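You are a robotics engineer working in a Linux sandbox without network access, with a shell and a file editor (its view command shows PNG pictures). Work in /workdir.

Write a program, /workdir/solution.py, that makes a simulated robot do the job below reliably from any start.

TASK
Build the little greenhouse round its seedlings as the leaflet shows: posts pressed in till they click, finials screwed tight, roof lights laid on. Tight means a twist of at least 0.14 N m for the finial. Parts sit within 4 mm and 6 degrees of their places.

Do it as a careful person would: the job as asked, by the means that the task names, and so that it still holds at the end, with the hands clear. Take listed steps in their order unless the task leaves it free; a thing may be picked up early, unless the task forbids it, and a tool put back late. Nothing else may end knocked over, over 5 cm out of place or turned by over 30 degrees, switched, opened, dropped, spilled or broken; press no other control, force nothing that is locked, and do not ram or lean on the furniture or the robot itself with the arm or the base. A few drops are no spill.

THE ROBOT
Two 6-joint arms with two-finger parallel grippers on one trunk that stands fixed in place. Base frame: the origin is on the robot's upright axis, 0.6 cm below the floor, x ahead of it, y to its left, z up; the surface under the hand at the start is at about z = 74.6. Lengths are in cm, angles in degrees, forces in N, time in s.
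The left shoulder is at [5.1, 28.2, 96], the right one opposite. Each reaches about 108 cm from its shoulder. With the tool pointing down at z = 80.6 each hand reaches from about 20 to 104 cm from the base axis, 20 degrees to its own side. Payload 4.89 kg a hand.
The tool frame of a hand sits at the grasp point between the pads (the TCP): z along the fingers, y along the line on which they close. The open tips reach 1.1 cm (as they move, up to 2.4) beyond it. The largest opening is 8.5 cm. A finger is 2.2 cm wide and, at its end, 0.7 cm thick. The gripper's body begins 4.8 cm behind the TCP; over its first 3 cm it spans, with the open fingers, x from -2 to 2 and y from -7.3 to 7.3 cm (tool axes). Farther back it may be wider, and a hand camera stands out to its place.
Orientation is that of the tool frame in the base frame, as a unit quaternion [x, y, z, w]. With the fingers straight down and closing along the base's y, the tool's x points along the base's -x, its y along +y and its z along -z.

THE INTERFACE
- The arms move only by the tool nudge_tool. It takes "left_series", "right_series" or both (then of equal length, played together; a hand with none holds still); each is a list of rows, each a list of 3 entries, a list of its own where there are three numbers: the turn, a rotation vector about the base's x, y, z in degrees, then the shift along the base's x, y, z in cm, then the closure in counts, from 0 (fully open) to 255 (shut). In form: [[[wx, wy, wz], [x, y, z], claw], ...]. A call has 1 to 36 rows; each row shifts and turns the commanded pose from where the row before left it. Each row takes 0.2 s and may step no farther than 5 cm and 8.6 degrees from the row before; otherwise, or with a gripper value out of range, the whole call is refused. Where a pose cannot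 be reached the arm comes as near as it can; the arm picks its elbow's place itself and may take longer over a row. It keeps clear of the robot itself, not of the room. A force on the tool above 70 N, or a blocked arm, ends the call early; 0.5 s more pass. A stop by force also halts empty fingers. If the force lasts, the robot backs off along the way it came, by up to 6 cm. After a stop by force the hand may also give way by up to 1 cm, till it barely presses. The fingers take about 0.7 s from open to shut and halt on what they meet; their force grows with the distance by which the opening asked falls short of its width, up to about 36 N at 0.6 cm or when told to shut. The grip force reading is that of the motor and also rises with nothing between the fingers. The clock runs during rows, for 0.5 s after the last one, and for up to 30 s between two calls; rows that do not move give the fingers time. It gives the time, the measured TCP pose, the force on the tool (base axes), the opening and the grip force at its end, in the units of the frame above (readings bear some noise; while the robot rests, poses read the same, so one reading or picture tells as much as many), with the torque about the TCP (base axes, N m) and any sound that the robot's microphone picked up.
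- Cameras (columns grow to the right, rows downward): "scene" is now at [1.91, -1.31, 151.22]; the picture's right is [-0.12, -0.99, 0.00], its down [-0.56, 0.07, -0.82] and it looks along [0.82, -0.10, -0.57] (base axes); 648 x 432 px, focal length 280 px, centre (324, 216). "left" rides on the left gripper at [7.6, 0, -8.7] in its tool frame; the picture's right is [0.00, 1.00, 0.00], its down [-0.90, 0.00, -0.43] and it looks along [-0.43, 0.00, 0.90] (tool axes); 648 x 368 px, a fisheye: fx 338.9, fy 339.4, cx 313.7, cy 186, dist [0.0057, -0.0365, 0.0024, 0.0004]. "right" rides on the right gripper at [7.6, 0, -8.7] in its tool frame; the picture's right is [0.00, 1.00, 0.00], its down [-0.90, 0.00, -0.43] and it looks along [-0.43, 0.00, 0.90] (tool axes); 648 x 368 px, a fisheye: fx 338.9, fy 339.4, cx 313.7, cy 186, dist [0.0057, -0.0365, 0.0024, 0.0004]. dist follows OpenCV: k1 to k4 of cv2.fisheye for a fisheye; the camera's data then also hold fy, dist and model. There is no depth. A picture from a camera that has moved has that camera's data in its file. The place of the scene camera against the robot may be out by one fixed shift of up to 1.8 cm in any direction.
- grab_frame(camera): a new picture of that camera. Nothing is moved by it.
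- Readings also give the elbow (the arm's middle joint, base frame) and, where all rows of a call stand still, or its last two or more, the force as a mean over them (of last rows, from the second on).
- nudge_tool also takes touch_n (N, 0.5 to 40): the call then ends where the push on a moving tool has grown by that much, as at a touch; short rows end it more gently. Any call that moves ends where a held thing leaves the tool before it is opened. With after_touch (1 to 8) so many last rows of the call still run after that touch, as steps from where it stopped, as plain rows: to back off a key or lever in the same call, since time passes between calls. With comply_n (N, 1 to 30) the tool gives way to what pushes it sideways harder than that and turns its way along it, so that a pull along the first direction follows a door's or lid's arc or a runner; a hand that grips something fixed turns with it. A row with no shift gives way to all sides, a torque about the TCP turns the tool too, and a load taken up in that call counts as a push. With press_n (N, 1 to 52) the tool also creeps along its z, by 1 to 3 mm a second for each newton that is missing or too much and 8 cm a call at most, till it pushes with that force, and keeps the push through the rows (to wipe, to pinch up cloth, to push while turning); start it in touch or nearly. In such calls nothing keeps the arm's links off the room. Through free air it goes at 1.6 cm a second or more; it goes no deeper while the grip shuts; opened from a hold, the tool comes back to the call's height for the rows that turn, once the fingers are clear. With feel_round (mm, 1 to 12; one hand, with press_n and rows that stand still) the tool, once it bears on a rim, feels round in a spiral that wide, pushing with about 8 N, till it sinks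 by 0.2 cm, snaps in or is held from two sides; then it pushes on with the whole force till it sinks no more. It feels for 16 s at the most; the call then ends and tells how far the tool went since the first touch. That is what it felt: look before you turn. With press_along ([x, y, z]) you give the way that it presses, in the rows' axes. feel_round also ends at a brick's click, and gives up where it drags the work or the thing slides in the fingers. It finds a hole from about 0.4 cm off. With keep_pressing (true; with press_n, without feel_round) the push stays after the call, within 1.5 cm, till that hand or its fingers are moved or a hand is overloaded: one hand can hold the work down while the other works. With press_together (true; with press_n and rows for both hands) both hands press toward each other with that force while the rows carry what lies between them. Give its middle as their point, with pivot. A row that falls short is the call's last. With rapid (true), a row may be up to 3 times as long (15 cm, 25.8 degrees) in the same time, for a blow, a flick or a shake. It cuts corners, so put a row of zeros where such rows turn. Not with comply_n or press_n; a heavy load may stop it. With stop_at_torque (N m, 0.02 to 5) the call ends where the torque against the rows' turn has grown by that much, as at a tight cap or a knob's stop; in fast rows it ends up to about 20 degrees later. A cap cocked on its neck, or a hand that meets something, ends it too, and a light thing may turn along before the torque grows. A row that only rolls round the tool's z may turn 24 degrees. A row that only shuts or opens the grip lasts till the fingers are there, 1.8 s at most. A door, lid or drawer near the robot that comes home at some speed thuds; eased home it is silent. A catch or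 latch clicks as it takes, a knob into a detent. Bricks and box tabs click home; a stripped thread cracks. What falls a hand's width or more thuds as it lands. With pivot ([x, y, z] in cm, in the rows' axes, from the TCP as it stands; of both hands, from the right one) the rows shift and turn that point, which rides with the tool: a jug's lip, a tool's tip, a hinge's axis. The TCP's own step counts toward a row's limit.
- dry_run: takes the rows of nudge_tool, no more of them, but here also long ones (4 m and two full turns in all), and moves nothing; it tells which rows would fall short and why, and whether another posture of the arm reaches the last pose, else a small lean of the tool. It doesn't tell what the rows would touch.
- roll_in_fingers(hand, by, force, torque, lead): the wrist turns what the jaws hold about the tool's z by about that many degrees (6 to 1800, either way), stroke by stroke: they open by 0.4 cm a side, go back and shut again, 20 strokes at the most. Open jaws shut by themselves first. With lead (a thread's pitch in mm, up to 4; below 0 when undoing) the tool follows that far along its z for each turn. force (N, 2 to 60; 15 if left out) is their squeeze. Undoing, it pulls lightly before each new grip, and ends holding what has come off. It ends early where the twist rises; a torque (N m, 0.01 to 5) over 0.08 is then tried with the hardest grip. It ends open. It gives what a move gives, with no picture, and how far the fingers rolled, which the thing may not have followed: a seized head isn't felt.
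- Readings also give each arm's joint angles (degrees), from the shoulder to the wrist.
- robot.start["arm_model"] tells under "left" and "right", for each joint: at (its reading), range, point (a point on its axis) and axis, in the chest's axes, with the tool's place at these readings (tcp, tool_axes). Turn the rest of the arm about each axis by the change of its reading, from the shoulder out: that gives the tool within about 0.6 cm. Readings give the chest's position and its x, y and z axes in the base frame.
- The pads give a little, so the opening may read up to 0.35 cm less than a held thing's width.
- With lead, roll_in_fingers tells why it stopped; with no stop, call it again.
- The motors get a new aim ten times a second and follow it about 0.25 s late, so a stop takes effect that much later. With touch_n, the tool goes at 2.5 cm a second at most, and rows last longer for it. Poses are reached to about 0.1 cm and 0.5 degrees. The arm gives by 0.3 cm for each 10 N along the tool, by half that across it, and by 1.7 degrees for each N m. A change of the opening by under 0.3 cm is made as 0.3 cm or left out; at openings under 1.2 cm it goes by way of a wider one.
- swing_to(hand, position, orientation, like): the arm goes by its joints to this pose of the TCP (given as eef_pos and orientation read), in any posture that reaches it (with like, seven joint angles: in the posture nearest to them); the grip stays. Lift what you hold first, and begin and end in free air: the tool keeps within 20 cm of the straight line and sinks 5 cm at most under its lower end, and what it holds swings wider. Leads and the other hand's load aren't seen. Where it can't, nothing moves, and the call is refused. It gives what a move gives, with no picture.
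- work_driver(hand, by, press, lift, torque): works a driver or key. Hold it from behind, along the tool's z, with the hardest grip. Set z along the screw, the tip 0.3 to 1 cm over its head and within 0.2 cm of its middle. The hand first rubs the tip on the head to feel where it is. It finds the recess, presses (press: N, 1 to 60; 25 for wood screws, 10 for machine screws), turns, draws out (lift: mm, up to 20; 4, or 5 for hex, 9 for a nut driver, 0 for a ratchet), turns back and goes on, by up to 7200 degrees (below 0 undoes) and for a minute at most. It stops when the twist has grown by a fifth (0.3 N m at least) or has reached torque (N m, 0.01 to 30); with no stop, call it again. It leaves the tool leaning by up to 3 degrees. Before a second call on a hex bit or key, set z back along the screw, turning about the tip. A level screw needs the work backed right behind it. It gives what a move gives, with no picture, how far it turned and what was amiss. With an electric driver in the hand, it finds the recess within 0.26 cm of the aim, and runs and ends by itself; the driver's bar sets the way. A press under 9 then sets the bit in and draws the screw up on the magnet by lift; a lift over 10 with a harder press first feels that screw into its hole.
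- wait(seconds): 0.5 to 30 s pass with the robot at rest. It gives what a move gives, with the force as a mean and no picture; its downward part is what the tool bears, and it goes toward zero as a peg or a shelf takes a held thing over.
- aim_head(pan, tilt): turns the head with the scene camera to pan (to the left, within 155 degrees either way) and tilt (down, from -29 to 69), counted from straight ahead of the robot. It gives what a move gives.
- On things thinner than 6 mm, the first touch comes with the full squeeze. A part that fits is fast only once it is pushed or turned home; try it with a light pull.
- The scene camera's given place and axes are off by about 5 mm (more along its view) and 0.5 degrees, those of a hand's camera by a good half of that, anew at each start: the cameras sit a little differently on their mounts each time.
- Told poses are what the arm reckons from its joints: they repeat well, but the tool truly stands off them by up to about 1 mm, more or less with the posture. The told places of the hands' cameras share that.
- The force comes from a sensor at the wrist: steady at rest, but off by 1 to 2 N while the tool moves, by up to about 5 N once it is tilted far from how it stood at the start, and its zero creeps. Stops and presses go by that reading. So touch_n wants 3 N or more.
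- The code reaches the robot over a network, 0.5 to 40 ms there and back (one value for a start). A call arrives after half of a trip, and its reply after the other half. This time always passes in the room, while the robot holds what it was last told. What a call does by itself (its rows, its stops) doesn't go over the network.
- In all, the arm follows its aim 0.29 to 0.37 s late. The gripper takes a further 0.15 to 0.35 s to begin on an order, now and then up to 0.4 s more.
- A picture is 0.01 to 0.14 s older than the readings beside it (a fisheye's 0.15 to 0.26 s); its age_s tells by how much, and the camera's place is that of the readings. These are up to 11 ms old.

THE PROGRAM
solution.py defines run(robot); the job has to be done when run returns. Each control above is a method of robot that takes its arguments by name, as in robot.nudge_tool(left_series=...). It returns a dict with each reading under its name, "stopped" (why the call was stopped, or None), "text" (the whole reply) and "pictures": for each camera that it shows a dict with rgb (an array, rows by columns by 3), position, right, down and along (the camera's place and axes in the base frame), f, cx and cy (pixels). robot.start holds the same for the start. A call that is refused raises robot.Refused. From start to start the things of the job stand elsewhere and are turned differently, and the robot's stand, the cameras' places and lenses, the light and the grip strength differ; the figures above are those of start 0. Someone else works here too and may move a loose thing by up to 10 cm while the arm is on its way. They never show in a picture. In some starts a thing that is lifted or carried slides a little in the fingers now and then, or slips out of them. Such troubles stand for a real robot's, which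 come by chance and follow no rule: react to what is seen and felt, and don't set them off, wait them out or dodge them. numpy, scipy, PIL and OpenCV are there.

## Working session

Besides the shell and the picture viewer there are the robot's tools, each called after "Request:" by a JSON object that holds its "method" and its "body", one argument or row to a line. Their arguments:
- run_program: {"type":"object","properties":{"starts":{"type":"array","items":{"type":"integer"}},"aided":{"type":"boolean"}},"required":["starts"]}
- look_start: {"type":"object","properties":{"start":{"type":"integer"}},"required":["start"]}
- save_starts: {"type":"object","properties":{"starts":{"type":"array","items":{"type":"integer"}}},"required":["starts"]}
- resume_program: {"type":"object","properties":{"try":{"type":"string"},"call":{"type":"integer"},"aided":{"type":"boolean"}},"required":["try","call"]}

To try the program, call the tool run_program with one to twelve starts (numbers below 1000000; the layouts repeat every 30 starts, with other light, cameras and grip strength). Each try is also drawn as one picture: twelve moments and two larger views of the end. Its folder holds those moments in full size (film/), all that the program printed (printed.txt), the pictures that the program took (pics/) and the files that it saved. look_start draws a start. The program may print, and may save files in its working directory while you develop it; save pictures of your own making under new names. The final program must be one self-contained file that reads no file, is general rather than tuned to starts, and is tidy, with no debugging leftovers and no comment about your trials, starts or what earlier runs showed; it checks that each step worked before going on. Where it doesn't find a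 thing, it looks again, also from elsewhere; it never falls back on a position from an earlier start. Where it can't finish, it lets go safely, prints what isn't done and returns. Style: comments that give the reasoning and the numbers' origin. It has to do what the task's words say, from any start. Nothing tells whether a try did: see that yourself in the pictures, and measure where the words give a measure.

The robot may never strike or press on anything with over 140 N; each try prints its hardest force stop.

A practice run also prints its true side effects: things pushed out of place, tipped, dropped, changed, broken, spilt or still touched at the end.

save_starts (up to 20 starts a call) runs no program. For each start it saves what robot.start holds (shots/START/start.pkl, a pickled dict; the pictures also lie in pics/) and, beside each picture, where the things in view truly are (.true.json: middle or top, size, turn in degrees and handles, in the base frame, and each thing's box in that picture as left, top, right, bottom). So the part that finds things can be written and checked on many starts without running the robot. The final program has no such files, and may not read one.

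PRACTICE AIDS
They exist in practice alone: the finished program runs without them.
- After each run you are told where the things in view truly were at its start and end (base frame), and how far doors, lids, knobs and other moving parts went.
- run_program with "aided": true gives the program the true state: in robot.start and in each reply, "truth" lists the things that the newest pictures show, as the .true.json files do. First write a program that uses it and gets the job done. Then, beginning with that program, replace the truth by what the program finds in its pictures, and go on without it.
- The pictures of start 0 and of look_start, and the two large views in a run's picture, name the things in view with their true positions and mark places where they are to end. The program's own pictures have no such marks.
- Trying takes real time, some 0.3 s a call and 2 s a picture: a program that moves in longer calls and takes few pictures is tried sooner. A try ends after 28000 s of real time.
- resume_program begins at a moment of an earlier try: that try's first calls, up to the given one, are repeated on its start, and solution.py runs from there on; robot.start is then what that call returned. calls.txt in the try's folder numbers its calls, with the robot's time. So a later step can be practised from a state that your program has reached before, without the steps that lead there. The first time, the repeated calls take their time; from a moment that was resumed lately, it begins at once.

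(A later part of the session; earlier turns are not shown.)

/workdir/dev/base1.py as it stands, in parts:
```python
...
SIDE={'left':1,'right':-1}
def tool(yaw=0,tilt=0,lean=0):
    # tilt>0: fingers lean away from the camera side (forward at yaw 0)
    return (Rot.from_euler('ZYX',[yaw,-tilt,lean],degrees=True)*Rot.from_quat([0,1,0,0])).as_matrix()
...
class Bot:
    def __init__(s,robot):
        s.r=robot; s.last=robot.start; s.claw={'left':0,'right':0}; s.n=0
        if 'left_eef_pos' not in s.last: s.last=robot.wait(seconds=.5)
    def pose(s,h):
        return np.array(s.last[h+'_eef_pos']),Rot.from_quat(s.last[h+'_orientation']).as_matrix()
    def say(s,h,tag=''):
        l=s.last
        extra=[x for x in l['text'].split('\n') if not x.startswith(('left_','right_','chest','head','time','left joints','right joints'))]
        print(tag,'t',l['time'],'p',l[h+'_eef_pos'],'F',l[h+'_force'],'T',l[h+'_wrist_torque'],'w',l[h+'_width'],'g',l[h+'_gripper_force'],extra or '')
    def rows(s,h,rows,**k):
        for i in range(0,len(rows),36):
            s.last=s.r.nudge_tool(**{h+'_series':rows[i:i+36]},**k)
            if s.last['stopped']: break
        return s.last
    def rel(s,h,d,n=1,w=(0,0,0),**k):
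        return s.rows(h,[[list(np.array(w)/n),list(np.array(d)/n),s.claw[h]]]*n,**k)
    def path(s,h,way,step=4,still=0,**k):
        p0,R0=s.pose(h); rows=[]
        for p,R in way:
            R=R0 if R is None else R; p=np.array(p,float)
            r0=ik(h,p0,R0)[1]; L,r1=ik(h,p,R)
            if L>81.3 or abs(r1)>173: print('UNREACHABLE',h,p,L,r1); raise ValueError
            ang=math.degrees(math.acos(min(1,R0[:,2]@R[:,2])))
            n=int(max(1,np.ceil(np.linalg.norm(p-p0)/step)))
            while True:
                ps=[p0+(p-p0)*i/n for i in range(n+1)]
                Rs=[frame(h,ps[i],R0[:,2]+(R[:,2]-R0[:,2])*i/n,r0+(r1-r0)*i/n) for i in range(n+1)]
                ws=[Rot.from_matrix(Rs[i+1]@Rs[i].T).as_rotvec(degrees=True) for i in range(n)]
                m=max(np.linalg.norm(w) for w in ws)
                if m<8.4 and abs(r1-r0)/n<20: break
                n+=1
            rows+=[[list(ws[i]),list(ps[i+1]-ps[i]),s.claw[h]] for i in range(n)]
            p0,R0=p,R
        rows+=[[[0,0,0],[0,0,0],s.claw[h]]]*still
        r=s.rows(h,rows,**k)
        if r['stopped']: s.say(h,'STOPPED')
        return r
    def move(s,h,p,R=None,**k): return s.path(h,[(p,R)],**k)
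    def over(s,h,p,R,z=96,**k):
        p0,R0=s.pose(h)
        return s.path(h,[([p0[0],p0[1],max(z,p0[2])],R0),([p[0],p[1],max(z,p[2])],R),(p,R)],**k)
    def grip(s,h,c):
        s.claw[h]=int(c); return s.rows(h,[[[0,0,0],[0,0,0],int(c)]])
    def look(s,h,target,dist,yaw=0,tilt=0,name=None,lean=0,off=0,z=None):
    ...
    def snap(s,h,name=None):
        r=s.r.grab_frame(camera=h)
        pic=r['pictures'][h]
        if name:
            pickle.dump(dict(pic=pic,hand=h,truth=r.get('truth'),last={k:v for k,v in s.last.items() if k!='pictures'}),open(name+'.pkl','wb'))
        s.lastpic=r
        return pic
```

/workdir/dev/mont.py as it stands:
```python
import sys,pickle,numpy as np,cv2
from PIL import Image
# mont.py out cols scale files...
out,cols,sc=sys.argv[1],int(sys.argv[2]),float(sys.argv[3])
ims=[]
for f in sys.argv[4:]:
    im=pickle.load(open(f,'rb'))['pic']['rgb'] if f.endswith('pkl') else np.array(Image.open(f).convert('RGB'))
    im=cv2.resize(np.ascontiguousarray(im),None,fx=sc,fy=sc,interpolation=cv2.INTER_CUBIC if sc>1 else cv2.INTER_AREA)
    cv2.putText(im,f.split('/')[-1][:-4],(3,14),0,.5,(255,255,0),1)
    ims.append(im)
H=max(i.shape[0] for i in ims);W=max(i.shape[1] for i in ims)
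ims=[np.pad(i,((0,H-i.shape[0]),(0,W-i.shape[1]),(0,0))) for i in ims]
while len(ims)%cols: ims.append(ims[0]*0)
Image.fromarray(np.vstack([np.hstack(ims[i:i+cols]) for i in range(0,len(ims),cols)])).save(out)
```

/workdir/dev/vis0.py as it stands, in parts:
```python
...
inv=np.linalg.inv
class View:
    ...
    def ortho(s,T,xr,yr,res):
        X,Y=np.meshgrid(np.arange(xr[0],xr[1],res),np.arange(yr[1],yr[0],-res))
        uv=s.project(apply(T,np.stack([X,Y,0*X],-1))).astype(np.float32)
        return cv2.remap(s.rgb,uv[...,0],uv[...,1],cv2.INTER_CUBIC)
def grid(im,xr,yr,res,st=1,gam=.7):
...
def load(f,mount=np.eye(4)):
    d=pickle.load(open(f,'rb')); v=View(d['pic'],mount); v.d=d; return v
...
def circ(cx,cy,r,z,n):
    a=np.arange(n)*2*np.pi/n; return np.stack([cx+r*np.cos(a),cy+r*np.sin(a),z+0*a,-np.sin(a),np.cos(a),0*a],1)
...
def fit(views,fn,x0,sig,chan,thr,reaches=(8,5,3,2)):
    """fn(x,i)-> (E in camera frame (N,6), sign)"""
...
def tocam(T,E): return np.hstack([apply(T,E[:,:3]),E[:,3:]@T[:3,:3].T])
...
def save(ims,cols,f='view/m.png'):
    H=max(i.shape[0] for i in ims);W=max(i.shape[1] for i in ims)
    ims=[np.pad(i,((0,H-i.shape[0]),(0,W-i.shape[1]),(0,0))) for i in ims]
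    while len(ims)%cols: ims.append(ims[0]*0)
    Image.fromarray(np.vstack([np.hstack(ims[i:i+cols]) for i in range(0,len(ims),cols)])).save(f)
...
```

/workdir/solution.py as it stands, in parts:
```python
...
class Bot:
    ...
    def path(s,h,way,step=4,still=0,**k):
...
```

View /workdir/view/m.png

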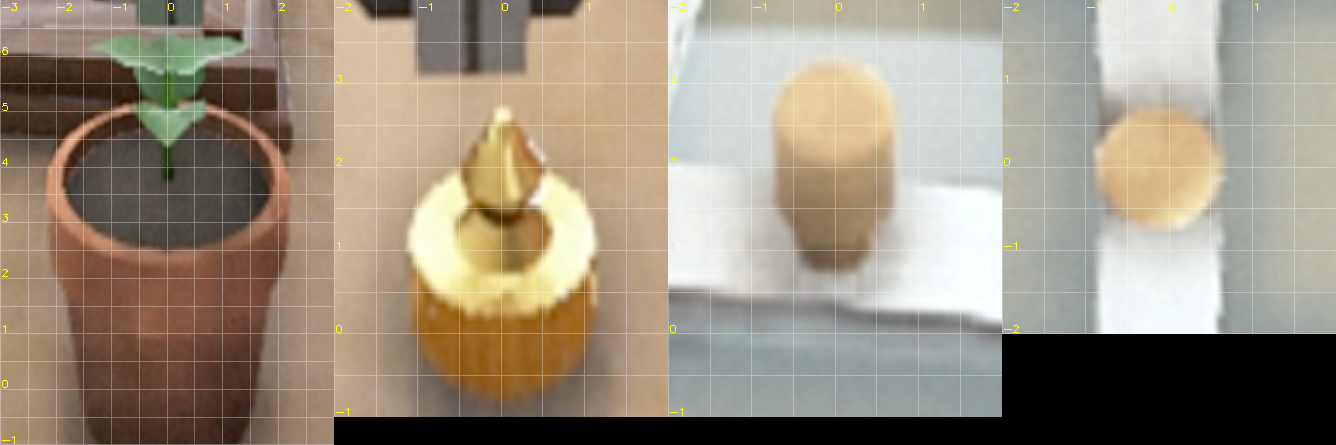

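View /workdir/view/m2.png

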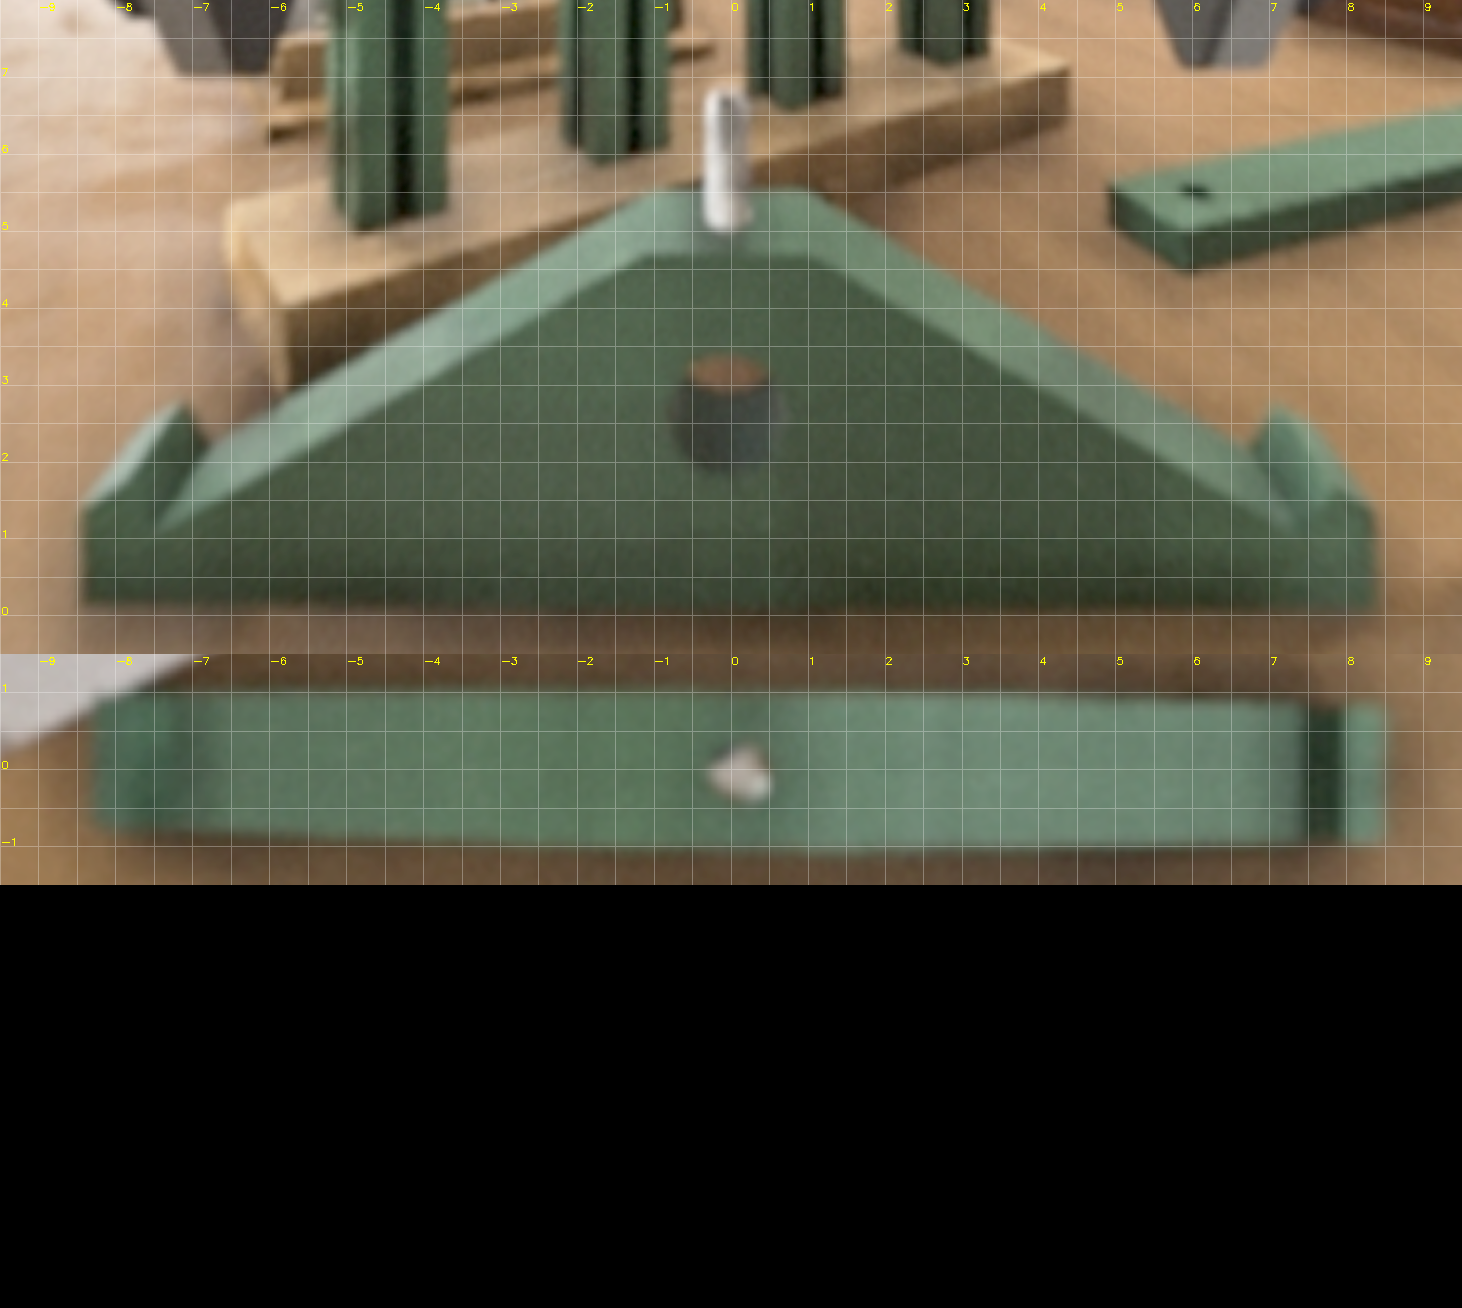

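```bash
cd /workdir; python3 - <<'E'
s=open('dev/base1.py').read()
# track the commanded pose
s=s.replace("        if 'left_eef_pos' not in s.last: s.last=robot.wait(seconds=.5)\n","        if 'left_eef_pos' not in s.last: s.last=robot.wait(seconds=.5)\n        s.cmd={h:s.pose(h) for h in SIDE}\n")
s=s.replace("            if s.last['stopped']: break\n","""            if s.last['stopped'] or 'press_n' in k or 'comply_n' in k:
                s.cmd[h]=s.pose(h); break
            for w,d,c in rows[i:i+36]: s.cmd[h]=(s.cmd[h][0]+d,Rot.from_rotvec(w,degrees=True).as_matrix()@s.cmd[h][1])
""")
s=s.replace("p0,R0=s.pose(h)","p0,R0=s.cmd[h]")
s=s.replace("'F',l[h+'_force']","'e',(s.pose(h)[0]-s.cmd[h][0]).round(2),Rot.from_matrix(s.pose(h)[1]@s.cmd[h][1].T).as_rotvec(degrees=True).round(1),'F',l[h+'_force']")
s=s.replace("extra or '')","[e.replace('the force on the tool changed by as much as was asked; the commanded pose now lies on the row\\'s line, as far along as the tool got','touch') for e in extra] or '')")
s+='''
    def width(s,h,w): return s.grip(h,round(255*(1-w/8.5)))
def house(x,y,z): return np.array([76.5-y,-8+x,74.6+z])
'''
open('dev/base2.py','w').write(s)
E
cat dev/base2.py > solution.py; cat >> solution.py <<'E'
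def run(robot):
    b=Bot(robot); R,L='right','left'
    b.move(L,[50,45,105],tool())
    c,s=math.cos(math.radians(4.2)),math.sin(math.radians(4.2))
    G=np.array([82.19-6*c,-7.67-6*s,0])
    b.claw[R]=115
    b.over(R,G+[0,0,82],tool(4.2),z=90); b.say(R,'over')
    b.rel(R,[0,0,0],3); b.say(R,'settled')
    b.rel(R,[0,0,-5],14,touch_n=4); b.say(R,'seat floor')
    b.move(R,G+[0,0,78.7]); b.grip(R,255); b.say(R,'gripped')
    b.rel(R,[0,0,3],3)
    b.move(R,house(-6,0,7.1),tool(90),step=2); b.move(R,house(-6,0,4.1),step=1); b.say(R,'down'); b.grip(R,115); b.rel(R,[0,0,10],3)
    b.claw[R]=0
    b.look(R,house(0,0,2.4),24,0,0,'Rh0',off=-8)
    b.claw[R]=60
    b.over(R,[64.52,-14.61,79.5],tool(-30),z=88); b.grip(R,255); b.say(R,'pot')
    b.over(R,house(0,0,2.4+4.9+1),tool(0),z=86,still=1); b.snap(R,'Rpot'); b.say(R,'pot over')
    b.rel(R,[0,0,-3],10,touch_n=4); b.say(R,'pot in'); b.width(R,5.5); b.rel(R,[0,0,10],3)
    # roof light: show its underside to the left camera
    b.over(R,[80.75,-30.9,78.7],tool(-4.4),z=90); b.grip(R,255); b.say(R,'light'); b.snap(R,'Rlight')
    b.over(R,[60,-8,100],tool(30),z=100)
    b.look(L,[60,-8,102],27,-60,75,'Lside0')
    b.move(R,[60,-8,100],tool(120)); b.snap(L,'Lside1')
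    b.move(L,[50,40,105],tool())
    b.over(R,[80.75,-30.9,78.7],tool(-4.4),z=100); b.width(R,4); b.rel(R,[0,0,15],4); b.claw[R]=0; b.move(R,[50,-40,100],tool())
    posts=[(73.619,30.453),(74.07,25.503),(74.529,20.549),(74.979,15.599)]
    for i,(sx,sy,yaw,tilt) in enumerate([(1,1,0,0),(1,-1,0,0),(-1,1,-90,15),(-1,-1,0,30)]):
        b.claw[L]=140
        b.over(L,[*posts[i],85.4],tool(5.1,tilt),z=96); b.grip(L,255); b.say(L,'post')
        b.rel(L,[0,0,2],3); b.say(L,'lifted')
        if i==0:
            b.over(L,[60,8,104],tool(-30),z=100)
            b.look(R,[60,8,95],17,60,70,'Rside0')
            b.move(R,[50,-40,100],tool())
        b.over(L,house(9.8*sx,6.3*sy,2.4+9+1.2+1),tool(yaw,tilt),z=97.5 if i<3 else 94,still=1); b.snap(L,f'Lpost{i}'); b.say(L,'over')
        b.rel(L,[0,0,-3],12,touch_n=4); b.say(L,'touch')
        b.rel(L,[0,0,0],10,press_n=30,feel_round=3,press_along=[0,0,-1]); b.say(L,'feel'); print([k for k in b.last if not k.startswith(('left_','right_'))])
        b.snap(L,f'Lpostin{i}')
        b.width(L,4); b.say(L,'open'); b.rel(L,[0,0,5],2)
    b.claw[L]=0
    b.look(L,house(0,0,8),24,0,10,'Lh1',off=-8,z=94)
E
```

```text
(no output)
```

Request:
{"method": "run_program", "body": {
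  "starts": [0],
  "aided": true
}}

```text
start 0: the program ran to its end; ended at 200 s after 79 calls; force stops 0; side effects: none; picture: runs/005_start0/film.png
truly, at the start (base frame, cm): greenhouse plinth middle [82.2, -7.6, 75.8], turned -176.0 degrees; potted seedling middle [64.5, -14.6, 77.7], turned -169.0 degrees; potted seedling middle [71.3, -30.1, 77.7], turned 173.0 degrees; potted seedling middle [69.9, -44.1, 77.7], turned 88.0 degrees; potted seedling middle [62.9, -32.9, 77.7], turned -105.0 degrees; potted seedling middle [62.9, -41.1, 77.7], turned -147.0 degrees; long pane middle [97.9, 24.9, 80.2], turned -90.0 degrees; short pane middle [88.9, 25.0, 80.2], turned -90.0 degrees; long pane middle [93.4, 24.9, 80.2], turned -90.0 degrees; short pane middle [84.4, 25.0, 80.2], turned -90.0 degrees; gable middle [92.0, 44.0, 77.9], turned -122.0 degrees; roof light middle [80.8, -30.9, 76.0], turned 86.0 degrees; gable middle [64.6, 28.0, 77.9], turned 150.0 degrees; roof light middle [98.3, -32.9, 76.0], turned 177.0 degrees; ridge beam middle [66.1, 5.2, 75.1], turned -97.0 degrees; corner post middle [73.7, 30.5, 81.2], turned -85.0 degrees
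truly, at the end (base frame, cm): greenhouse plinth middle [76.4, -8.1, 75.8], turned -90.0 degrees; potted seedling middle [76.5, -8.1, 78.9], turned -147.0 degrees; potted seedling middle [71.3, -30.1, 77.7], turned 173.0 degrees; potted seedling middle [69.9, -44.1, 77.7], turned 88.0 degrees; potted seedling middle [62.9, -32.9, 77.7], turned -105.0 degrees; potted seedling middle [62.9, -41.1, 77.7], turned -147.0 degrees; long pane middle [97.9, 24.9, 80.2], turned -90.0 degrees; short pane middle [88.9, 25.0, 80.2], turned -90.0 degrees; long pane middle [93.4, 24.9, 80.2], turned -90.0 degrees; short pane middle [84.4, 25.0, 80.2], turned -90.0 degrees; gable middle [92.0, 44.0, 77.9], turned -122.0 degrees; roof light middle [80.9, -31.0, 76.0], turned 82.0 degrees; gable middle [64.6, 28.0, 77.9], turned 150.0 degrees; roof light middle [98.3, -32.9, 76.0], turned 177.0 degrees; ridge beam middle [66.1, 5.2, 75.1], turned -97.0 degrees; corner post middle [70.1, 1.7, 82.0], turned -91.0 degrees
d', 'text', 'time', "left joints allow a turn about the tool's z of", 'the left tool went since the first touch', 'chest position', 'chest axes', 'head pan, tilt', 'heard', 'stopped in row 10 (left hand)', 'truth', 'pictures']
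open t 130.3 p [82.53, 1.86, 85.57] e [-0.05  0.    0.  ] [ 0.  -0.3  0. ] F [0.4, 0.2, -0.5] T [-0.03, 0.07, 0.01] w 4.0 g 0.1 
post t 135.8 p [74.63, 20.56, 85.32] e [ 0.1   0.01 -0.08] [-0.3  0.2 -0.2] F [0.4, 0.2, 0.2] T [-0.02, 0.07, 0.01] w 1.81 g 35.8 
lifted t 137.1 p [74.61, 20.58, 87.39] e [ 0.08  0.03 -0.01] [-0.3  0.2 -0.2] F [0.8, 0.2, -0.5] T [-0.02, 0.09, -0.01] w 1.81 g 35.7 
over t 141.6 p [70.26, -17.87, 88.2] e [ 0.06 -0.07  0.  ] [ 0.1  0.4 -0.1] F [0.3, 0.2, 0.5] T [0.01, 0.05, -0.02] w 1.81 g 35.7 
touch t 144.2 p [70.28, -17.85, 86.17] e [0. 0. 0.] [0. 0. 0.] F [0.6, -0.1, 1.0] T [0.02, 0.09, -0.01] w 1.81 g 36.1 ['stopped in row 10 (left hand): touch']
feel t 161.6 p [70.33, -18.04, 86.1] e [0. 0. 0.] [0. 0. 0.] F [-1.6, 4.3, 6.2] T [0.29, 0.25, 0.03] w 1.81 g 35.8 ['the left tool went since the first touch: [0.06, -0.2, -0.05]']
['stopped', 'text', 'time', "left joints allow a turn about the tool's z of", 'the left tool went since the first touch', 'chest position', 'chest axes', 'head pan, tilt', 'truth', 'pictures']
open t 163.3 p [70.31, -18.05, 86.13] e [-0.02 -0.01  0.03] [0. 0. 0.] F [0.8, 0.4, -0.2] T [-0.07, 0.12, -0.03] w 4.0 g 0.1 
post t 170.2 p [75.04, 15.56, 84.94] e [ 0.06 -0.04 -0.46] [ 0.2 -0.5  0.2] F [1.2, 0.1, 0.3] T [0.01, 0.17, 0.04] w 1.81 g 35.9 
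lifted t 171.5 p [75.01, 15.55, 86.96] e [ 0.03 -0.05 -0.44] [ 0.2 -0.5  0.2] F [1.0, -0.2, -1.3] T [0.05, 0.04, 0.03] w 1.81 g 36.2 
over t 175.0 p [82.86, -17.94, 87.79] e [ 0.06 -0.14 -0.41] [ 0.1 -0.7  0.4] F [1.2, -0.2, 0.2] T [0.04, 0.18, 0.04] w 1.81 g 35.2 
touch t 177.2 p [82.86, -17.84, 86.53] e [0. 0. 0.] [0. 0. 0.] F [0.5, 0.1, -0.2] T [0.12, 0.13, 0.06] w 1.81 g 35.7 ['stopped in row 8 (left hand): touch']
feel t 195.3 p [82.82, -17.98, 85.59] e [0. 0. 0.] [0. 0. 0.] F [4.7, 3.9, 6.3] T [0.37, -0.14, 0.06] w 1.81 g 35.4 ['the left tool went since the first touch: [-0.02, -0.13, -0.07]']
['stopped', 'text', 'time', "left joints allow a turn about the tool's z of", 'the left tool went since the first touch', 'chest position', 'chest axes', 'head pan, tilt', 'truth', 'pictures']
open t 197.0 p [82.8, -17.98, 85.61] e [-0.02  0.    0.02] [ 0.1 -0.   0. ] F [1.6, -0.3, -0.4] T [0.04, 0.16, 0.03] w 4.0 g 0.0 
Lh1 off [-0.1  -0.12 -0.47]
```

```bash
cd /workdir; head -c 2200 $(ls -d runs/* | tail -1)/printed.txt
```

```text
over t 4.4 p [76.19, -8.0, 82.02] e [-0.02  0.11  0.02] [ 0.2 -0.1  0. ] F [0.2, 0.2, 0.3] T [-0.03, 0.01, 0.0] w 4.74 g 0.0 
settled t 5.7 p [76.17, -8.01, 82.03] e [-0.04  0.1   0.03] [ 0.2 -0.2  0. ] F [0.2, -0.1, 0.5] T [0.01, 0.0, 0.0] w 4.74 g 0.0 
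seat floor t 9.0 p [76.2, -8.03, 77.99] e [0. 0. 0.] [0. 0. 0.] F [-0.1, -0.1, 0.8] T [0.0, -0.01, 0.01] w 4.74 g 0.1 ['stopped in row 14 (right hand): touch']
gripped t 11.4 p [76.18, -8.14, 78.74] e [-0.03 -0.03  0.04] [0.1 0.  0. ] F [-0.1, 0.9, 0.0] T [0.04, -0.3, 0.04] w 2.0 g 35.9 
down t 16.9 p [76.53, -14.11, 78.77] e [ 0.03 -0.11  0.07] [ 0.4 -0.1  0.2] F [0.4, -1.1, -1.8] T [0.12, 0.2, 0.09] w 2.0 g 36.2 
pot t 28.1 p [64.59, -14.63, 79.5] e [ 0.07 -0.02  0.  ] [-0.1  0.1 -0. ] F [0.2, 0.2, 0.2] T [-0.04, 0.0, 0.0] w 4.22 g 35.3 
pot over t 30.4 p [76.65, -8.05, 82.9] e [ 0.15 -0.05  0.  ] [ 0.   0.2 -0.2] F [0.0, 0.1, -0.2] T [0.01, -0.03, 0.01] w 4.22 g 35.7 
pot in t 33.0 p [76.63, -8.03, 80.7] e [0. 0. 0.] [0. 0. 0.] F [0.3, 0.4, 1.1] T [-0.06, 0.01, 0.01] w 4.22 g 36.1 ['stopped in row 10 (right hand): touch']
light t 40.0 p [80.71, -30.9, 78.61] e [-0.04 -0.   -0.09] [-0.2 -0.2  0.2] F [-0.2, 0.2, 1.1] T [0.06, 0.0, 0.05] w 1.48 g 35.9 
Lside0 off [-0.13  0.01 -0.03]
post t 72.0 p [73.52, 30.4, 85.32] e [-0.1  -0.05 -0.08] [ 0.1  0.  -0.1] F [0.1, 1.0, 0.4] T [-0.03, 0.03, 0.01] w 1.81 g 35.7 
lifted t 73.3 p [73.6, 30.38, 87.37] e [-0.02 -0.07 -0.03] [ 0.   0.  -0.1] F [0.7, 0.1, -0.7] T [0.01, 0.11, -0.01] w 1.81 g 35.4 
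Rside0 off [-0.07 -0.06 -0.14]
over t 86.3 p [70.13, 1.75, 88.19] e [-0.07 -0.05 -0.01] [ 0.1 -0.2 -0.3] F [0.3, 0.1, 0.2] T [0.0, 0.05, 0.01] w 1.81 g 35.9 
touch t 89.0 p [70.11, 1.72, 86.06] e [0. 0. 0.] [0. 0. 0.] F [0.2, 0.2, 0.9] T [-0.02, 0.02, 0.01] w 1.81 g 35.7 ['stopped in row 11 (left hand): touch']
feel t 106.3 p [69.86, 1.6, 85.98] e [0. 0. 0.] [0. 0. 0.] F [3.5, 3.7, 6.7] T [0.39, -0.14, 0.05] w 1.81 g 35.6 ['the left tool went since the first touch: [-0.25, -0.13, -0.07]']
['stopped', 'text', 'time', "left joints allow a turn about the tool's z of", 'the left tool went since the first touch', 'chest position', 'chest axes', 'head pan, tilt', 'truth', 'pictures']
```

```bash
cd /workdir; R=runs/005_start0; sed -n 18,22p $R/printed.txt; python3 dev/mont.py view/m.png 3 0.9 $R/Lside{0,1}.pkl $R/Rside0.pkl $R/Lpost{0,3}.pkl $R/Lh1.pkl $R/Rpot.pkl $R/Rlight.pkl $R/Lpostin1.pkl
```

```text
open t 108.0 p [69.86, 1.6, 86.0] e [0.   0.   0.02] [ 0.1 -0.   0. ] F [0.6, 0.0, 0.0] T [0.01, 0.09, -0.01] w 4.0 g 0.1 
post t 113.7 p [73.92, 25.3, 85.04] e [-0.15 -0.2  -0.36] [-0.6  0.8  0.4] F [0.4, -0.1, 0.2] T [0.02, 0.08, 0.0] w 1.81 g 36.0 
lifted t 115.0 p [73.91, 25.31, 87.08] e [-0.16 -0.19 -0.32] [-0.6  0.8  0.4] F [0.7, 0.3, -1.3] T [-0.04, 0.11, -0.01] w 1.81 g 35.6 
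over t 118.5 p [82.61, 1.52, 87.82] e [-0.19 -0.28 -0.38] [-0.5  0.8  0.5] F [0.2, 0.0, 0.0] T [0.0, 0.02, 0.02] w 1.81 g 35.6 
touch t 120.5 p [82.63, 1.54, 86.81] e [0. 0. 0.] [0. 0. 0.] F [0.6, 0.1, 0.5] T [-0.03, 0.06, 0.01] w 1.81 g 35.2 ['stopped in row 7 (left hand): touch']
```

View /workdir/view/m.png

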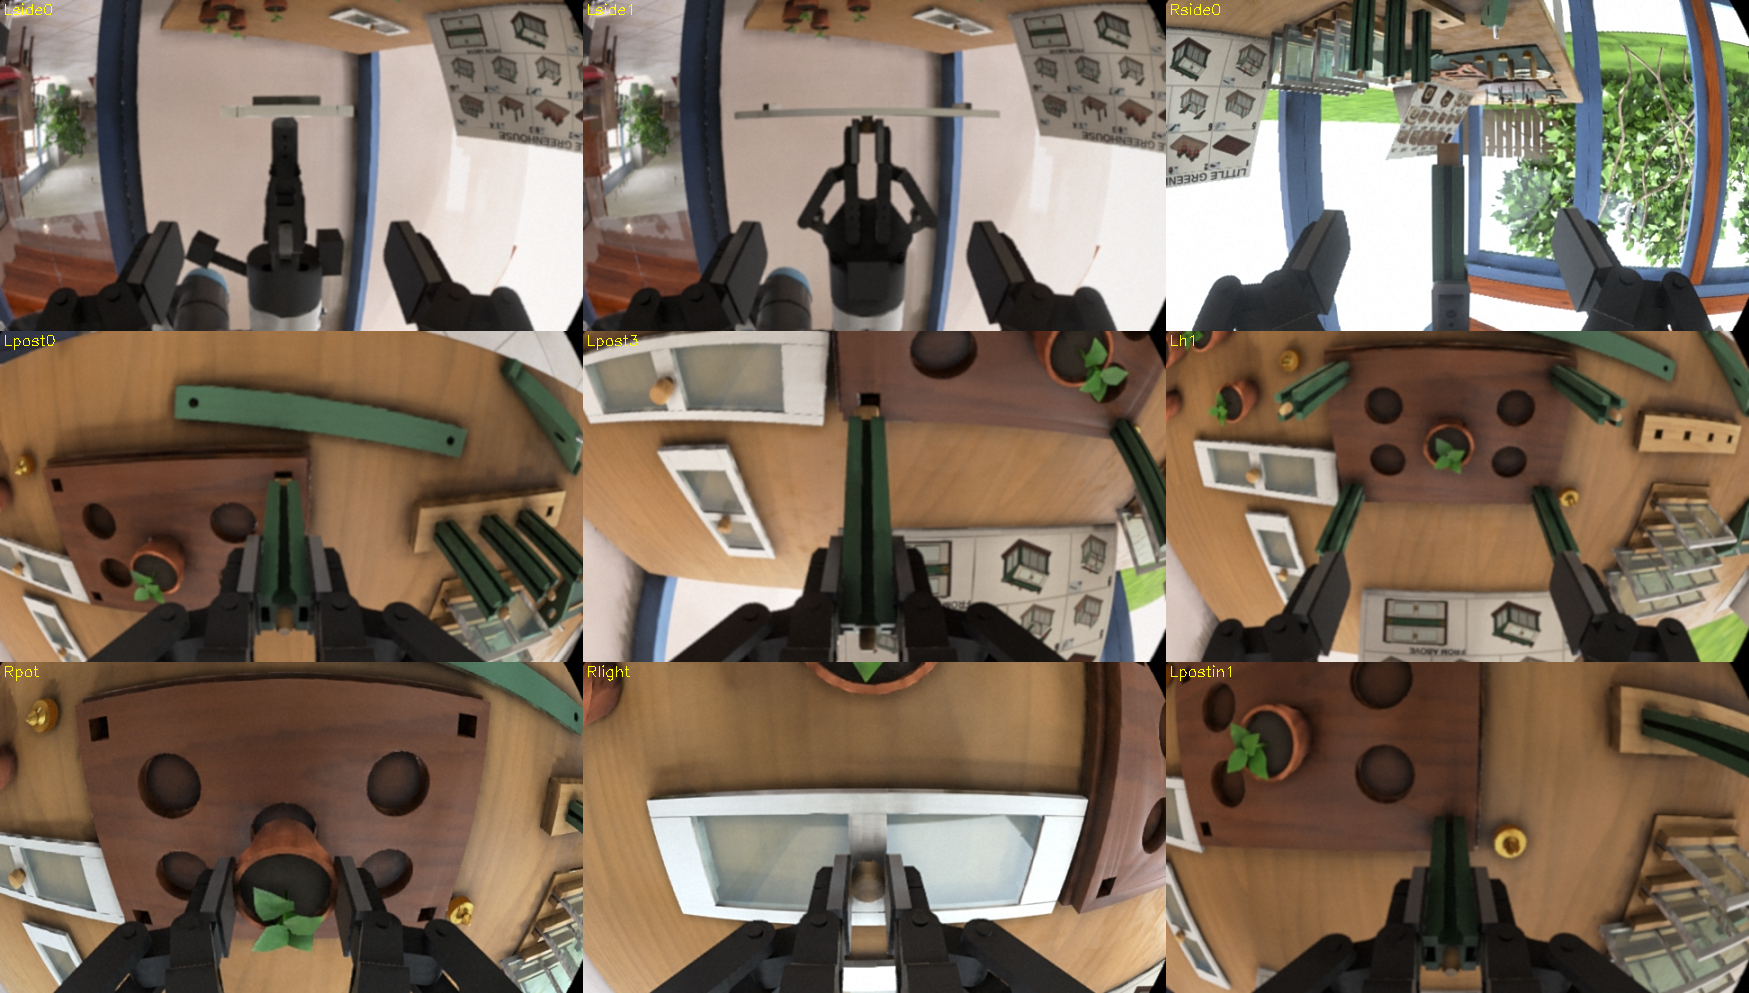

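```bash
cd /workdir; R=runs/005_start0; sed -n 23p $R/printed.txt; tail -3 $R/calls.txt; cat > dev/m4.py <<'E'
from vis0 import *
import sys
ML=np.load('dev/mL0.npy');MR=np.load('dev/mR0.npy')
E=np.vstack([circ(a*6,b*2.8,1.79,0,32) for a,b in((1,1),(1,-1),(-1,1),(-1,-1))])
for n,M in (('Rh0',MR),('Lh1',ML)):
    v=load(f'runs/005_start0/{n}.pkl',M)
    print(fit([v],lambda y,j:(tocam(inv(v.T)@pose(y[:3],y[3]),E),np.ones(len(E))),np.array([76.4,-8.1,77,90]),[1,1,1,3],lum,4,(6,3,2))[:4])
ims=[]
for n,ax in (('Lside0',0),('Lside1',1)):
    v=load(f'runs/005_start0/{n}.pkl',ML); l=v.d['last']; R=Rot.from_quat(l['right_orientation']).as_matrix()
    T=pose(l['right_eef_pos']); T[:3,0]=R[:,ax]; T[:3,1]=R[:,2]; T[:3,2]=np.cross(T[:3,0],T[:3,1])
    ims.append(grid(v.ortho(T,(-11.5,11.5),(-15,5),.032),(-11.5,11.5),(-15,5),.032))
save(ims,2)
E
python3 dev/m4.py
```

```text
feel t 128.1 p [82.58, 1.86, 85.57] e [0. 0. 0.] [0. 0. 0.] F [-3.3, 0.5, 2.9] T [0.04, -0.04, -0.01] w 1.81 g 35.3 ['the left tool went since the first touch: [-0.07, 0.32, -1.22]', 'heard: snap', 'stopped in row 10 (left hand): it sank and bears again, or is held from two sides; the commanded pose is now the measured one']
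77 198.1 s nudge_tool
78 200.2 s nudge_tool
79 200.2 s grab_frame
(array([76.532, -8.034, 77.061, 90.096]), array([0.014, 0.01 , 0.034, 0.088]), np.float64(0.2223171698384076), 128)
(array([76.439, -8.066, 76.814, 90.044]), array([0.022, 0.012, 0.047, 0.108]), np.float64(0.323799655144546), 128)
```

View /workdir/view/m.png

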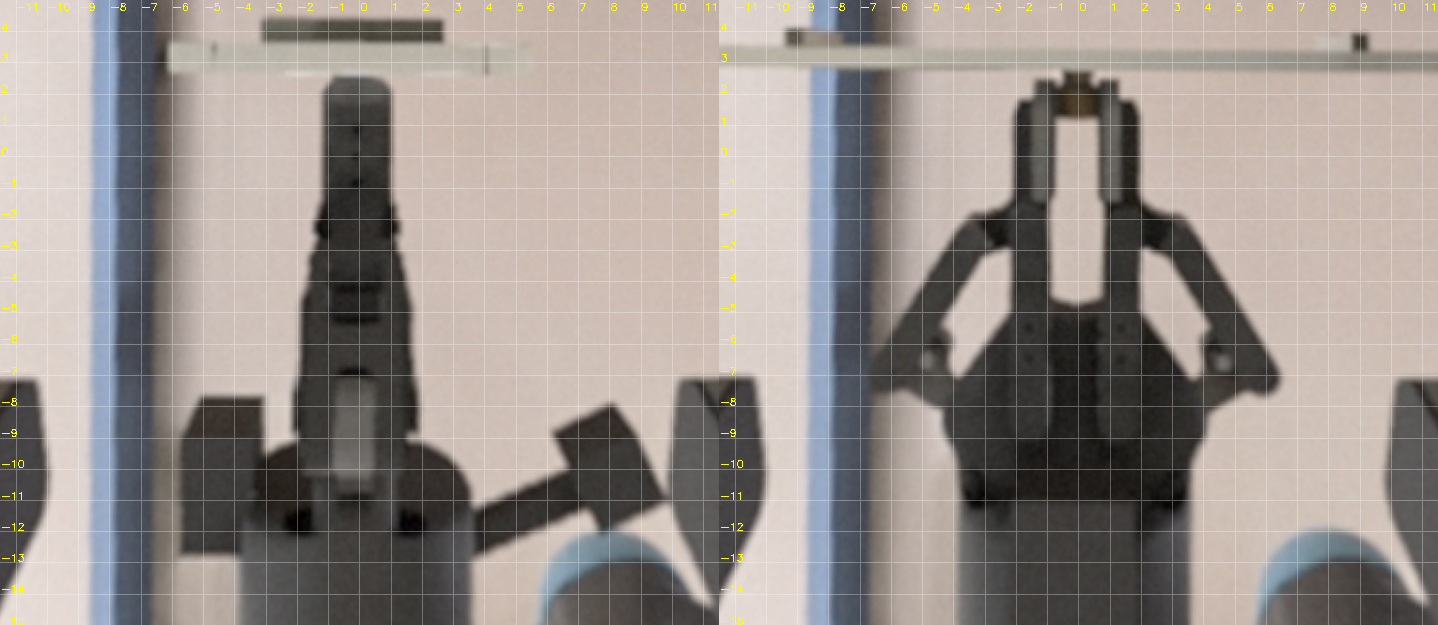

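```bash
cd /workdir; sed -i 's/np.array(\[76.5-y,-8+x,74.6+z\])/np.array([76.44-y,-8.07+x,74.55+z])/' dev/base2.py; python3 - <<'E'
s=open('dev/base2.py').read()
s=s.replace("    def width(s,h,w)",'''    def exact(s,h,p,R):
        for i in range(2):
            q,Q=s.pose(h); d=np.array(p)-q; w=Rot.from_matrix(R@Q.T).as_rotvec(degrees=True)
            if np.linalg.norm(d)<.05 and np.linalg.norm(w)<.2: break
            s.rel(h,d,1,w)
        s.cmd[h]=(np.array(p,float),R)
    def hover(s,h,p,R,z):
        s.over(h,p,R,z); s.exact(h,p,R)
    def width(s,h,w)''')
open('dev/base2.py','w').write(s)
E
cat dev/base2.py > solution.py; cat >> solution.py <<'E'
def run(robot):
    b=Bot(robot); R,L='right','left'
    def tr(*n): print('   ',[(t['name'][:7],t['centre'],t['yaw'],t['tilt']) for t in b.lastpic['truth'] if any(k in t['name'] for k in n)])
    for i,(sx,sy,yaw,tilt) in enumerate([(1,1,0,0),(1,-1,0,0),(-1,1,-90,15),(-1,-1,0,30)]):
        b.claw[L]=140
        b.hover(L,house(9.8*sx,6.3*sy,2.4+9),tool(yaw,tilt),z=92); b.grip(L,255); b.say(L,'post')
        for k in range(5):
            b.rel(L,[0,0,-.4],2); b.say(L,'  push')
            if b.last[L+'_force'][2]>40 or 'heard' in b.last: break
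        b.rel(L,[0,0,.4*(k+1)+.1],3); b.say(L,'  pull')
        b.width(L,4); b.rel(L,[0,0,5],2)
    for i,(px,hx,hy,yaw,tilt,pyaw) in enumerate([(93.4,0,6.3,-90,0,-90),(88.9,9.8,0,0,30,-90)]):
        b.claw[L]=190
        b.hover(L,[px,24.93,85.9],tool(pyaw,tilt),z=92); b.grip(L,255); b.say(L,'pane'); b.snap(L,f'Lpane{i}a')
        b.path(L,[([px,24.93,88.5],None),([px-2,24.93,97.5],None)],step=3); b.say(L,'lifted')
        b.hover(L,house(hx,hy,2.4+10.65+11.5),tool(yaw,tilt),z=97.5 if i==0 else 99); b.snap(L,f'Lpane{i}b'); b.say(L,'over'); tr('plinth','pane')
        b.rel(L,[0,0,-12.5],25,touch_n=4); b.say(L,'touch'); b.snap(L,f'Lpane{i}c'); tr('plinth','pane')
        if b.pose(L)[0][2]>88.2:
            b.rel(L,[0,0,0],5,press_n=8,feel_round=3,press_along=[0,0,-1]); b.say(L,'feel')
            b.rel(L,[0,0,-12.5],25,touch_n=4); b.say(L,'touch'); b.snap(L,f'Lpane{i}d'); tr('plinth','pane')
        b.width(L,2.5); b.rel(L,[0,0,5],2)
    b.claw[L]=130
    b.hover(L,[64.62,27.97,79.0],tool(60),z=92); b.grip(L,255); b.say(L,'gable'); b.snap(L,'Lgab_a')
    b.hover(L,house(9.8,0,12.4+4.45+2),tool(0),z=94); b.snap(L,'Lgab_b'); tr('plinth','gable')
    b.rel(L,[0,0,-2.5],8,touch_n=4); b.say(L,'touch')
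    if b.pose(L)[0][2]>91.9:
        b.rel(L,[0,0,0],5,press_n=10,feel_round=3,press_along=[0,0,-1]); b.say(L,'feel')
    b.rel(L,[0,0,-.5],2); b.say(L,'push'); b.rel(L,[0,0,.5],2)
    b.width(L,4); b.rel(L,[0,0,7],2); b.snap(L,'Lgab_c'); tr('plinth','gable')
    b.hover(L,[92,44,79.0],tool(-32,25),z=97); b.grip(L,255); b.say(L,'gable'); b.snap(L,'Lgab_d')
    b.hover(L,house(-9.8,0,12.4+4.45+2),tool(0,25),z=99); b.snap(L,'Lgab_e'); tr('plinth','gable')
    b.rel(L,[0,0,-2.5],8,touch_n=4); b.say(L,'touch')
    if b.pose(L)[0][2]>91.9:
        b.rel(L,[0,0,0],5,press_n=10,feel_round=3,press_along=[0,0,-1]); b.say(L,'feel')
    b.rel(L,[0,0,-.5],2); b.say(L,'push'); b.rel(L,[0,0,.5],2)
    b.width(L,4); b.rel(L,[0,0,7],2); b.snap(L,'Lgab_f'); tr('plinth','gable')
    b.claw[L]=120
    b.hover(L,[66.12,5.23,77.15],tool(-97.4,0),z=97); b.grip(L,255); b.say(L,'beam'); b.snap(L,'Lbeam_a')
    b.hover(L,house(0,0,19+2.6+1),tool(-90),z=97); b.snap(L,'Lbeam_b'); tr('plinth','beam')
    b.rel(L,[0,0,-3.5],10,touch_n=4); b.say(L,'touch')
    if b.pose(L)[0][2]>95:
        b.rel(L,[0,0,0],5,press_n=8,feel_round=3,press_along=[0,0,-1]); b.say(L,'feel')
    b.width(L,4); b.rel(L,[0,0,4],2); b.snap(L,'Lbeam_c'); tr('plinth','beam')
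    b.move(L,[55,40,102],tool())
    b.claw[R]=120
    b.hover(R,[68.57,-23.69,77.25],tool(90,0),z=97); b.grip(R,255); b.say(R,'finial'); b.snap(R,'Rfin_a')
    b.hover(R,house(-9.8,0,19+2.6+1.5),tool(0),z=98); b.snap(R,'Rfin_b')
    b.rel(R,[0,0,-3],10,touch_n=4); b.say(R,'touch')
E
```

```text
(no output)
```

Request:
{"method": "resume_program", "body": {
  "try": "runs/005_start0",
  "call": 79,
  "aided": true
}}

```text
start 0: the program crashed; ended at 410 s after 110 calls; force stops 1, the hardest at 83 N; side effects: none; picture: runs/006_start0/film.png
truly, at the start (base frame, cm): greenhouse plinth middle [82.2, -7.6, 75.8], turned -176.0 degrees; potted seedling middle [64.5, -14.6, 77.7], turned -169.0 degrees; potted seedling middle [71.3, -30.1, 77.7], turned 173.0 degrees; potted seedling middle [69.9, -44.1, 77.7], turned 88.0 degrees; potted seedling middle [62.9, -32.9, 77.7], turned -105.0 degrees; potted seedling middle [62.9, -41.1, 77.7], turned -147.0 degrees; long pane middle [97.9, 24.9, 80.2], turned -90.0 degrees; short pane middle [88.9, 25.0, 80.2], turned -90.0 degrees; long pane middle [93.4, 24.9, 80.2], turned -90.0 degrees; short pane middle [84.4, 25.0, 80.2], turned -90.0 degrees; gable middle [92.0, 44.0, 77.9], turned -122.0 degrees; roof light middle [80.8, -30.9, 76.0], turned 86.0 degrees; gable middle [64.6, 28.0, 77.9], turned 150.0 degrees; roof light middle [98.3, -32.9, 76.0], turned 177.0 degrees; ridge beam middle [66.1, 5.2, 75.1], turned -97.0 degrees; corner post middle [73.7, 30.5, 81.2], turned -85.0 degrees
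truly, at the end (base frame, cm): greenhouse plinth middle [76.6, -7.7, 75.8], turned -88.0 degrees; potted seedling middle [75.6, -7.1, 79.3], turned -164.0 degrees; potted seedling middle [70.9, -30.4, 77.7], turned 177.0 degrees; potted seedling middle [69.9, -44.1, 77.7], turned 88.0 degrees; potted seedling middle [62.9, -32.9, 77.7], turned -105.0 degrees; potted seedling middle [62.9, -41.1, 77.7], turned -147.0 degrees; long pane middle [97.9, 24.9, 80.2], turned -90.0 degrees; short pane middle [77.3, -1.7, 77.2], turned -30.0 degrees; long pane middle [58.5, -5.4, 74.8], turned -96.0 degrees; short pane middle [84.4, 25.0, 80.2], turned -90.0 degrees; gable middle [75.5, -31.8, 77.0], turned -14.0 degrees; roof light middle [81.1, -31.6, 76.0], turned 83.0 degrees; gable middle [74.0, 15.9, 79.6], turned 71.0 degrees; roof light middle [98.3, -32.9, 76.0], turned 177.0 degrees; ridge beam middle [66.1, 5.2, 75.1], turned -98.0 degrees; corner post middle [69.9, 1.9, 81.8], turned -88.0 degrees
0), ('gable', [76.5, -17.9, 92.2], -90.0, 0), ('gable', [76.1, 2.1, 90.7], 92.0, 4)]
touch t 377.3 p [76.53, -17.9, 92.26] e [0. 0. 0.] [0. 0. 0.] F [0.9, -0.6, 1.4] T [0.07, 0.13, 0.07] w 1.81 g 35.6 ['stopped in row 6 (left hand): touch']
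feel t 394.6 p [76.54, -18.2, 92.24] e [0. 0. 0.] [0. 0. 0.] F [3.7, 0.7, 7.1] T [0.02, 0.03, 0.0] w 1.81 g 36.0 ['the left tool went since the first touch: [0.01, -0.29, -0.04]']
push t 395.7 p [76.53, -18.23, 92.24] e [-0.01 -0.03  0.5 ] [ 0.1  0.  -0.3] F [2.4, 2.9, 14.5] T [0.1, -0.11, 0.31] w 1.81 g 35.9 
    [('greenho', [76.0, -8.2, 75.8], -92.0, 0), ('gable', [74.6, -29.4, 78.7], 18.0, 146), ('gable', [74.0, 15.9, 79.6], 71.0, 0)]
beam t 408.6 p [65.99, 5.12, 78.01] e [0. 0. 0.] [0. 0. 0.] F [-2.2, 1.2, 7.1] T [0.05, 0.18, -0.01] w 0.0 g 26.0 ['stops so far: 1, the hardest at 83 N', 'stopped in row 1 (left hand): the force on the tool passed its limit at 83 N (the readings are from after the stop); the commanded pose is now the measured one']
STOPPED t 409.8 p [66.04, 5.12, 85.7] e [0. 0. 0.] [0. 0. 0.] F [0.9, -0.8, -1.1] T [0.11, 0.15, -0.01] w 0.0 g 25.9 ['stops so far: 1, the hardest at 83 N', 'stopped in row 3 (left hand): the held thing left the tool; the commanded pose is now the measured one']
Traceback (most recent call last):
  File "solution.py", line 136, in run
    b.hover(L,house(0,0,19+2.6+1),tool(-90),z=97); b.snap(L,'Lbeam_b'); tr('plinth','beam')
    ~~~~~~~^^^^^^^^^^^^^^^^^^^^^^^^^^^^^^^^^^^^^^
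  File "solution.py", line 95, in hover
    s.over(h,p,R,z); s.exact(h,p,R)
                     ~~~~~~~^^^^^^^
  File "solution.py", line 92, in exact
    s.rel(h,d,1,w)
    ~~~~~^^^^^^^^^
  File "solution.py", line 42, in rel
    return s.rows(h,[[list(np.array(w)/n),list(np.array(d)/n),s.claw[h]]]*n,**k)
           ~~~~~~^^^^^^^^^^^^^^^^^^^^^^^^^^^^^^^^^^^^^^^^^^^^^^^^^^^^^^^^^^^^^^^
  File "solution.py", line 36, in rows
    s.last=s.r.nudge_tool(**{h+'_series':rows[i:i+36]},**k)
           ~~~~~~~~~~~~~~^^^^^^^^^^^^^^^^^^^^^^^^^^^^^^^^^^
Refused: row 1 steps farther than a row can; nothing moved
```

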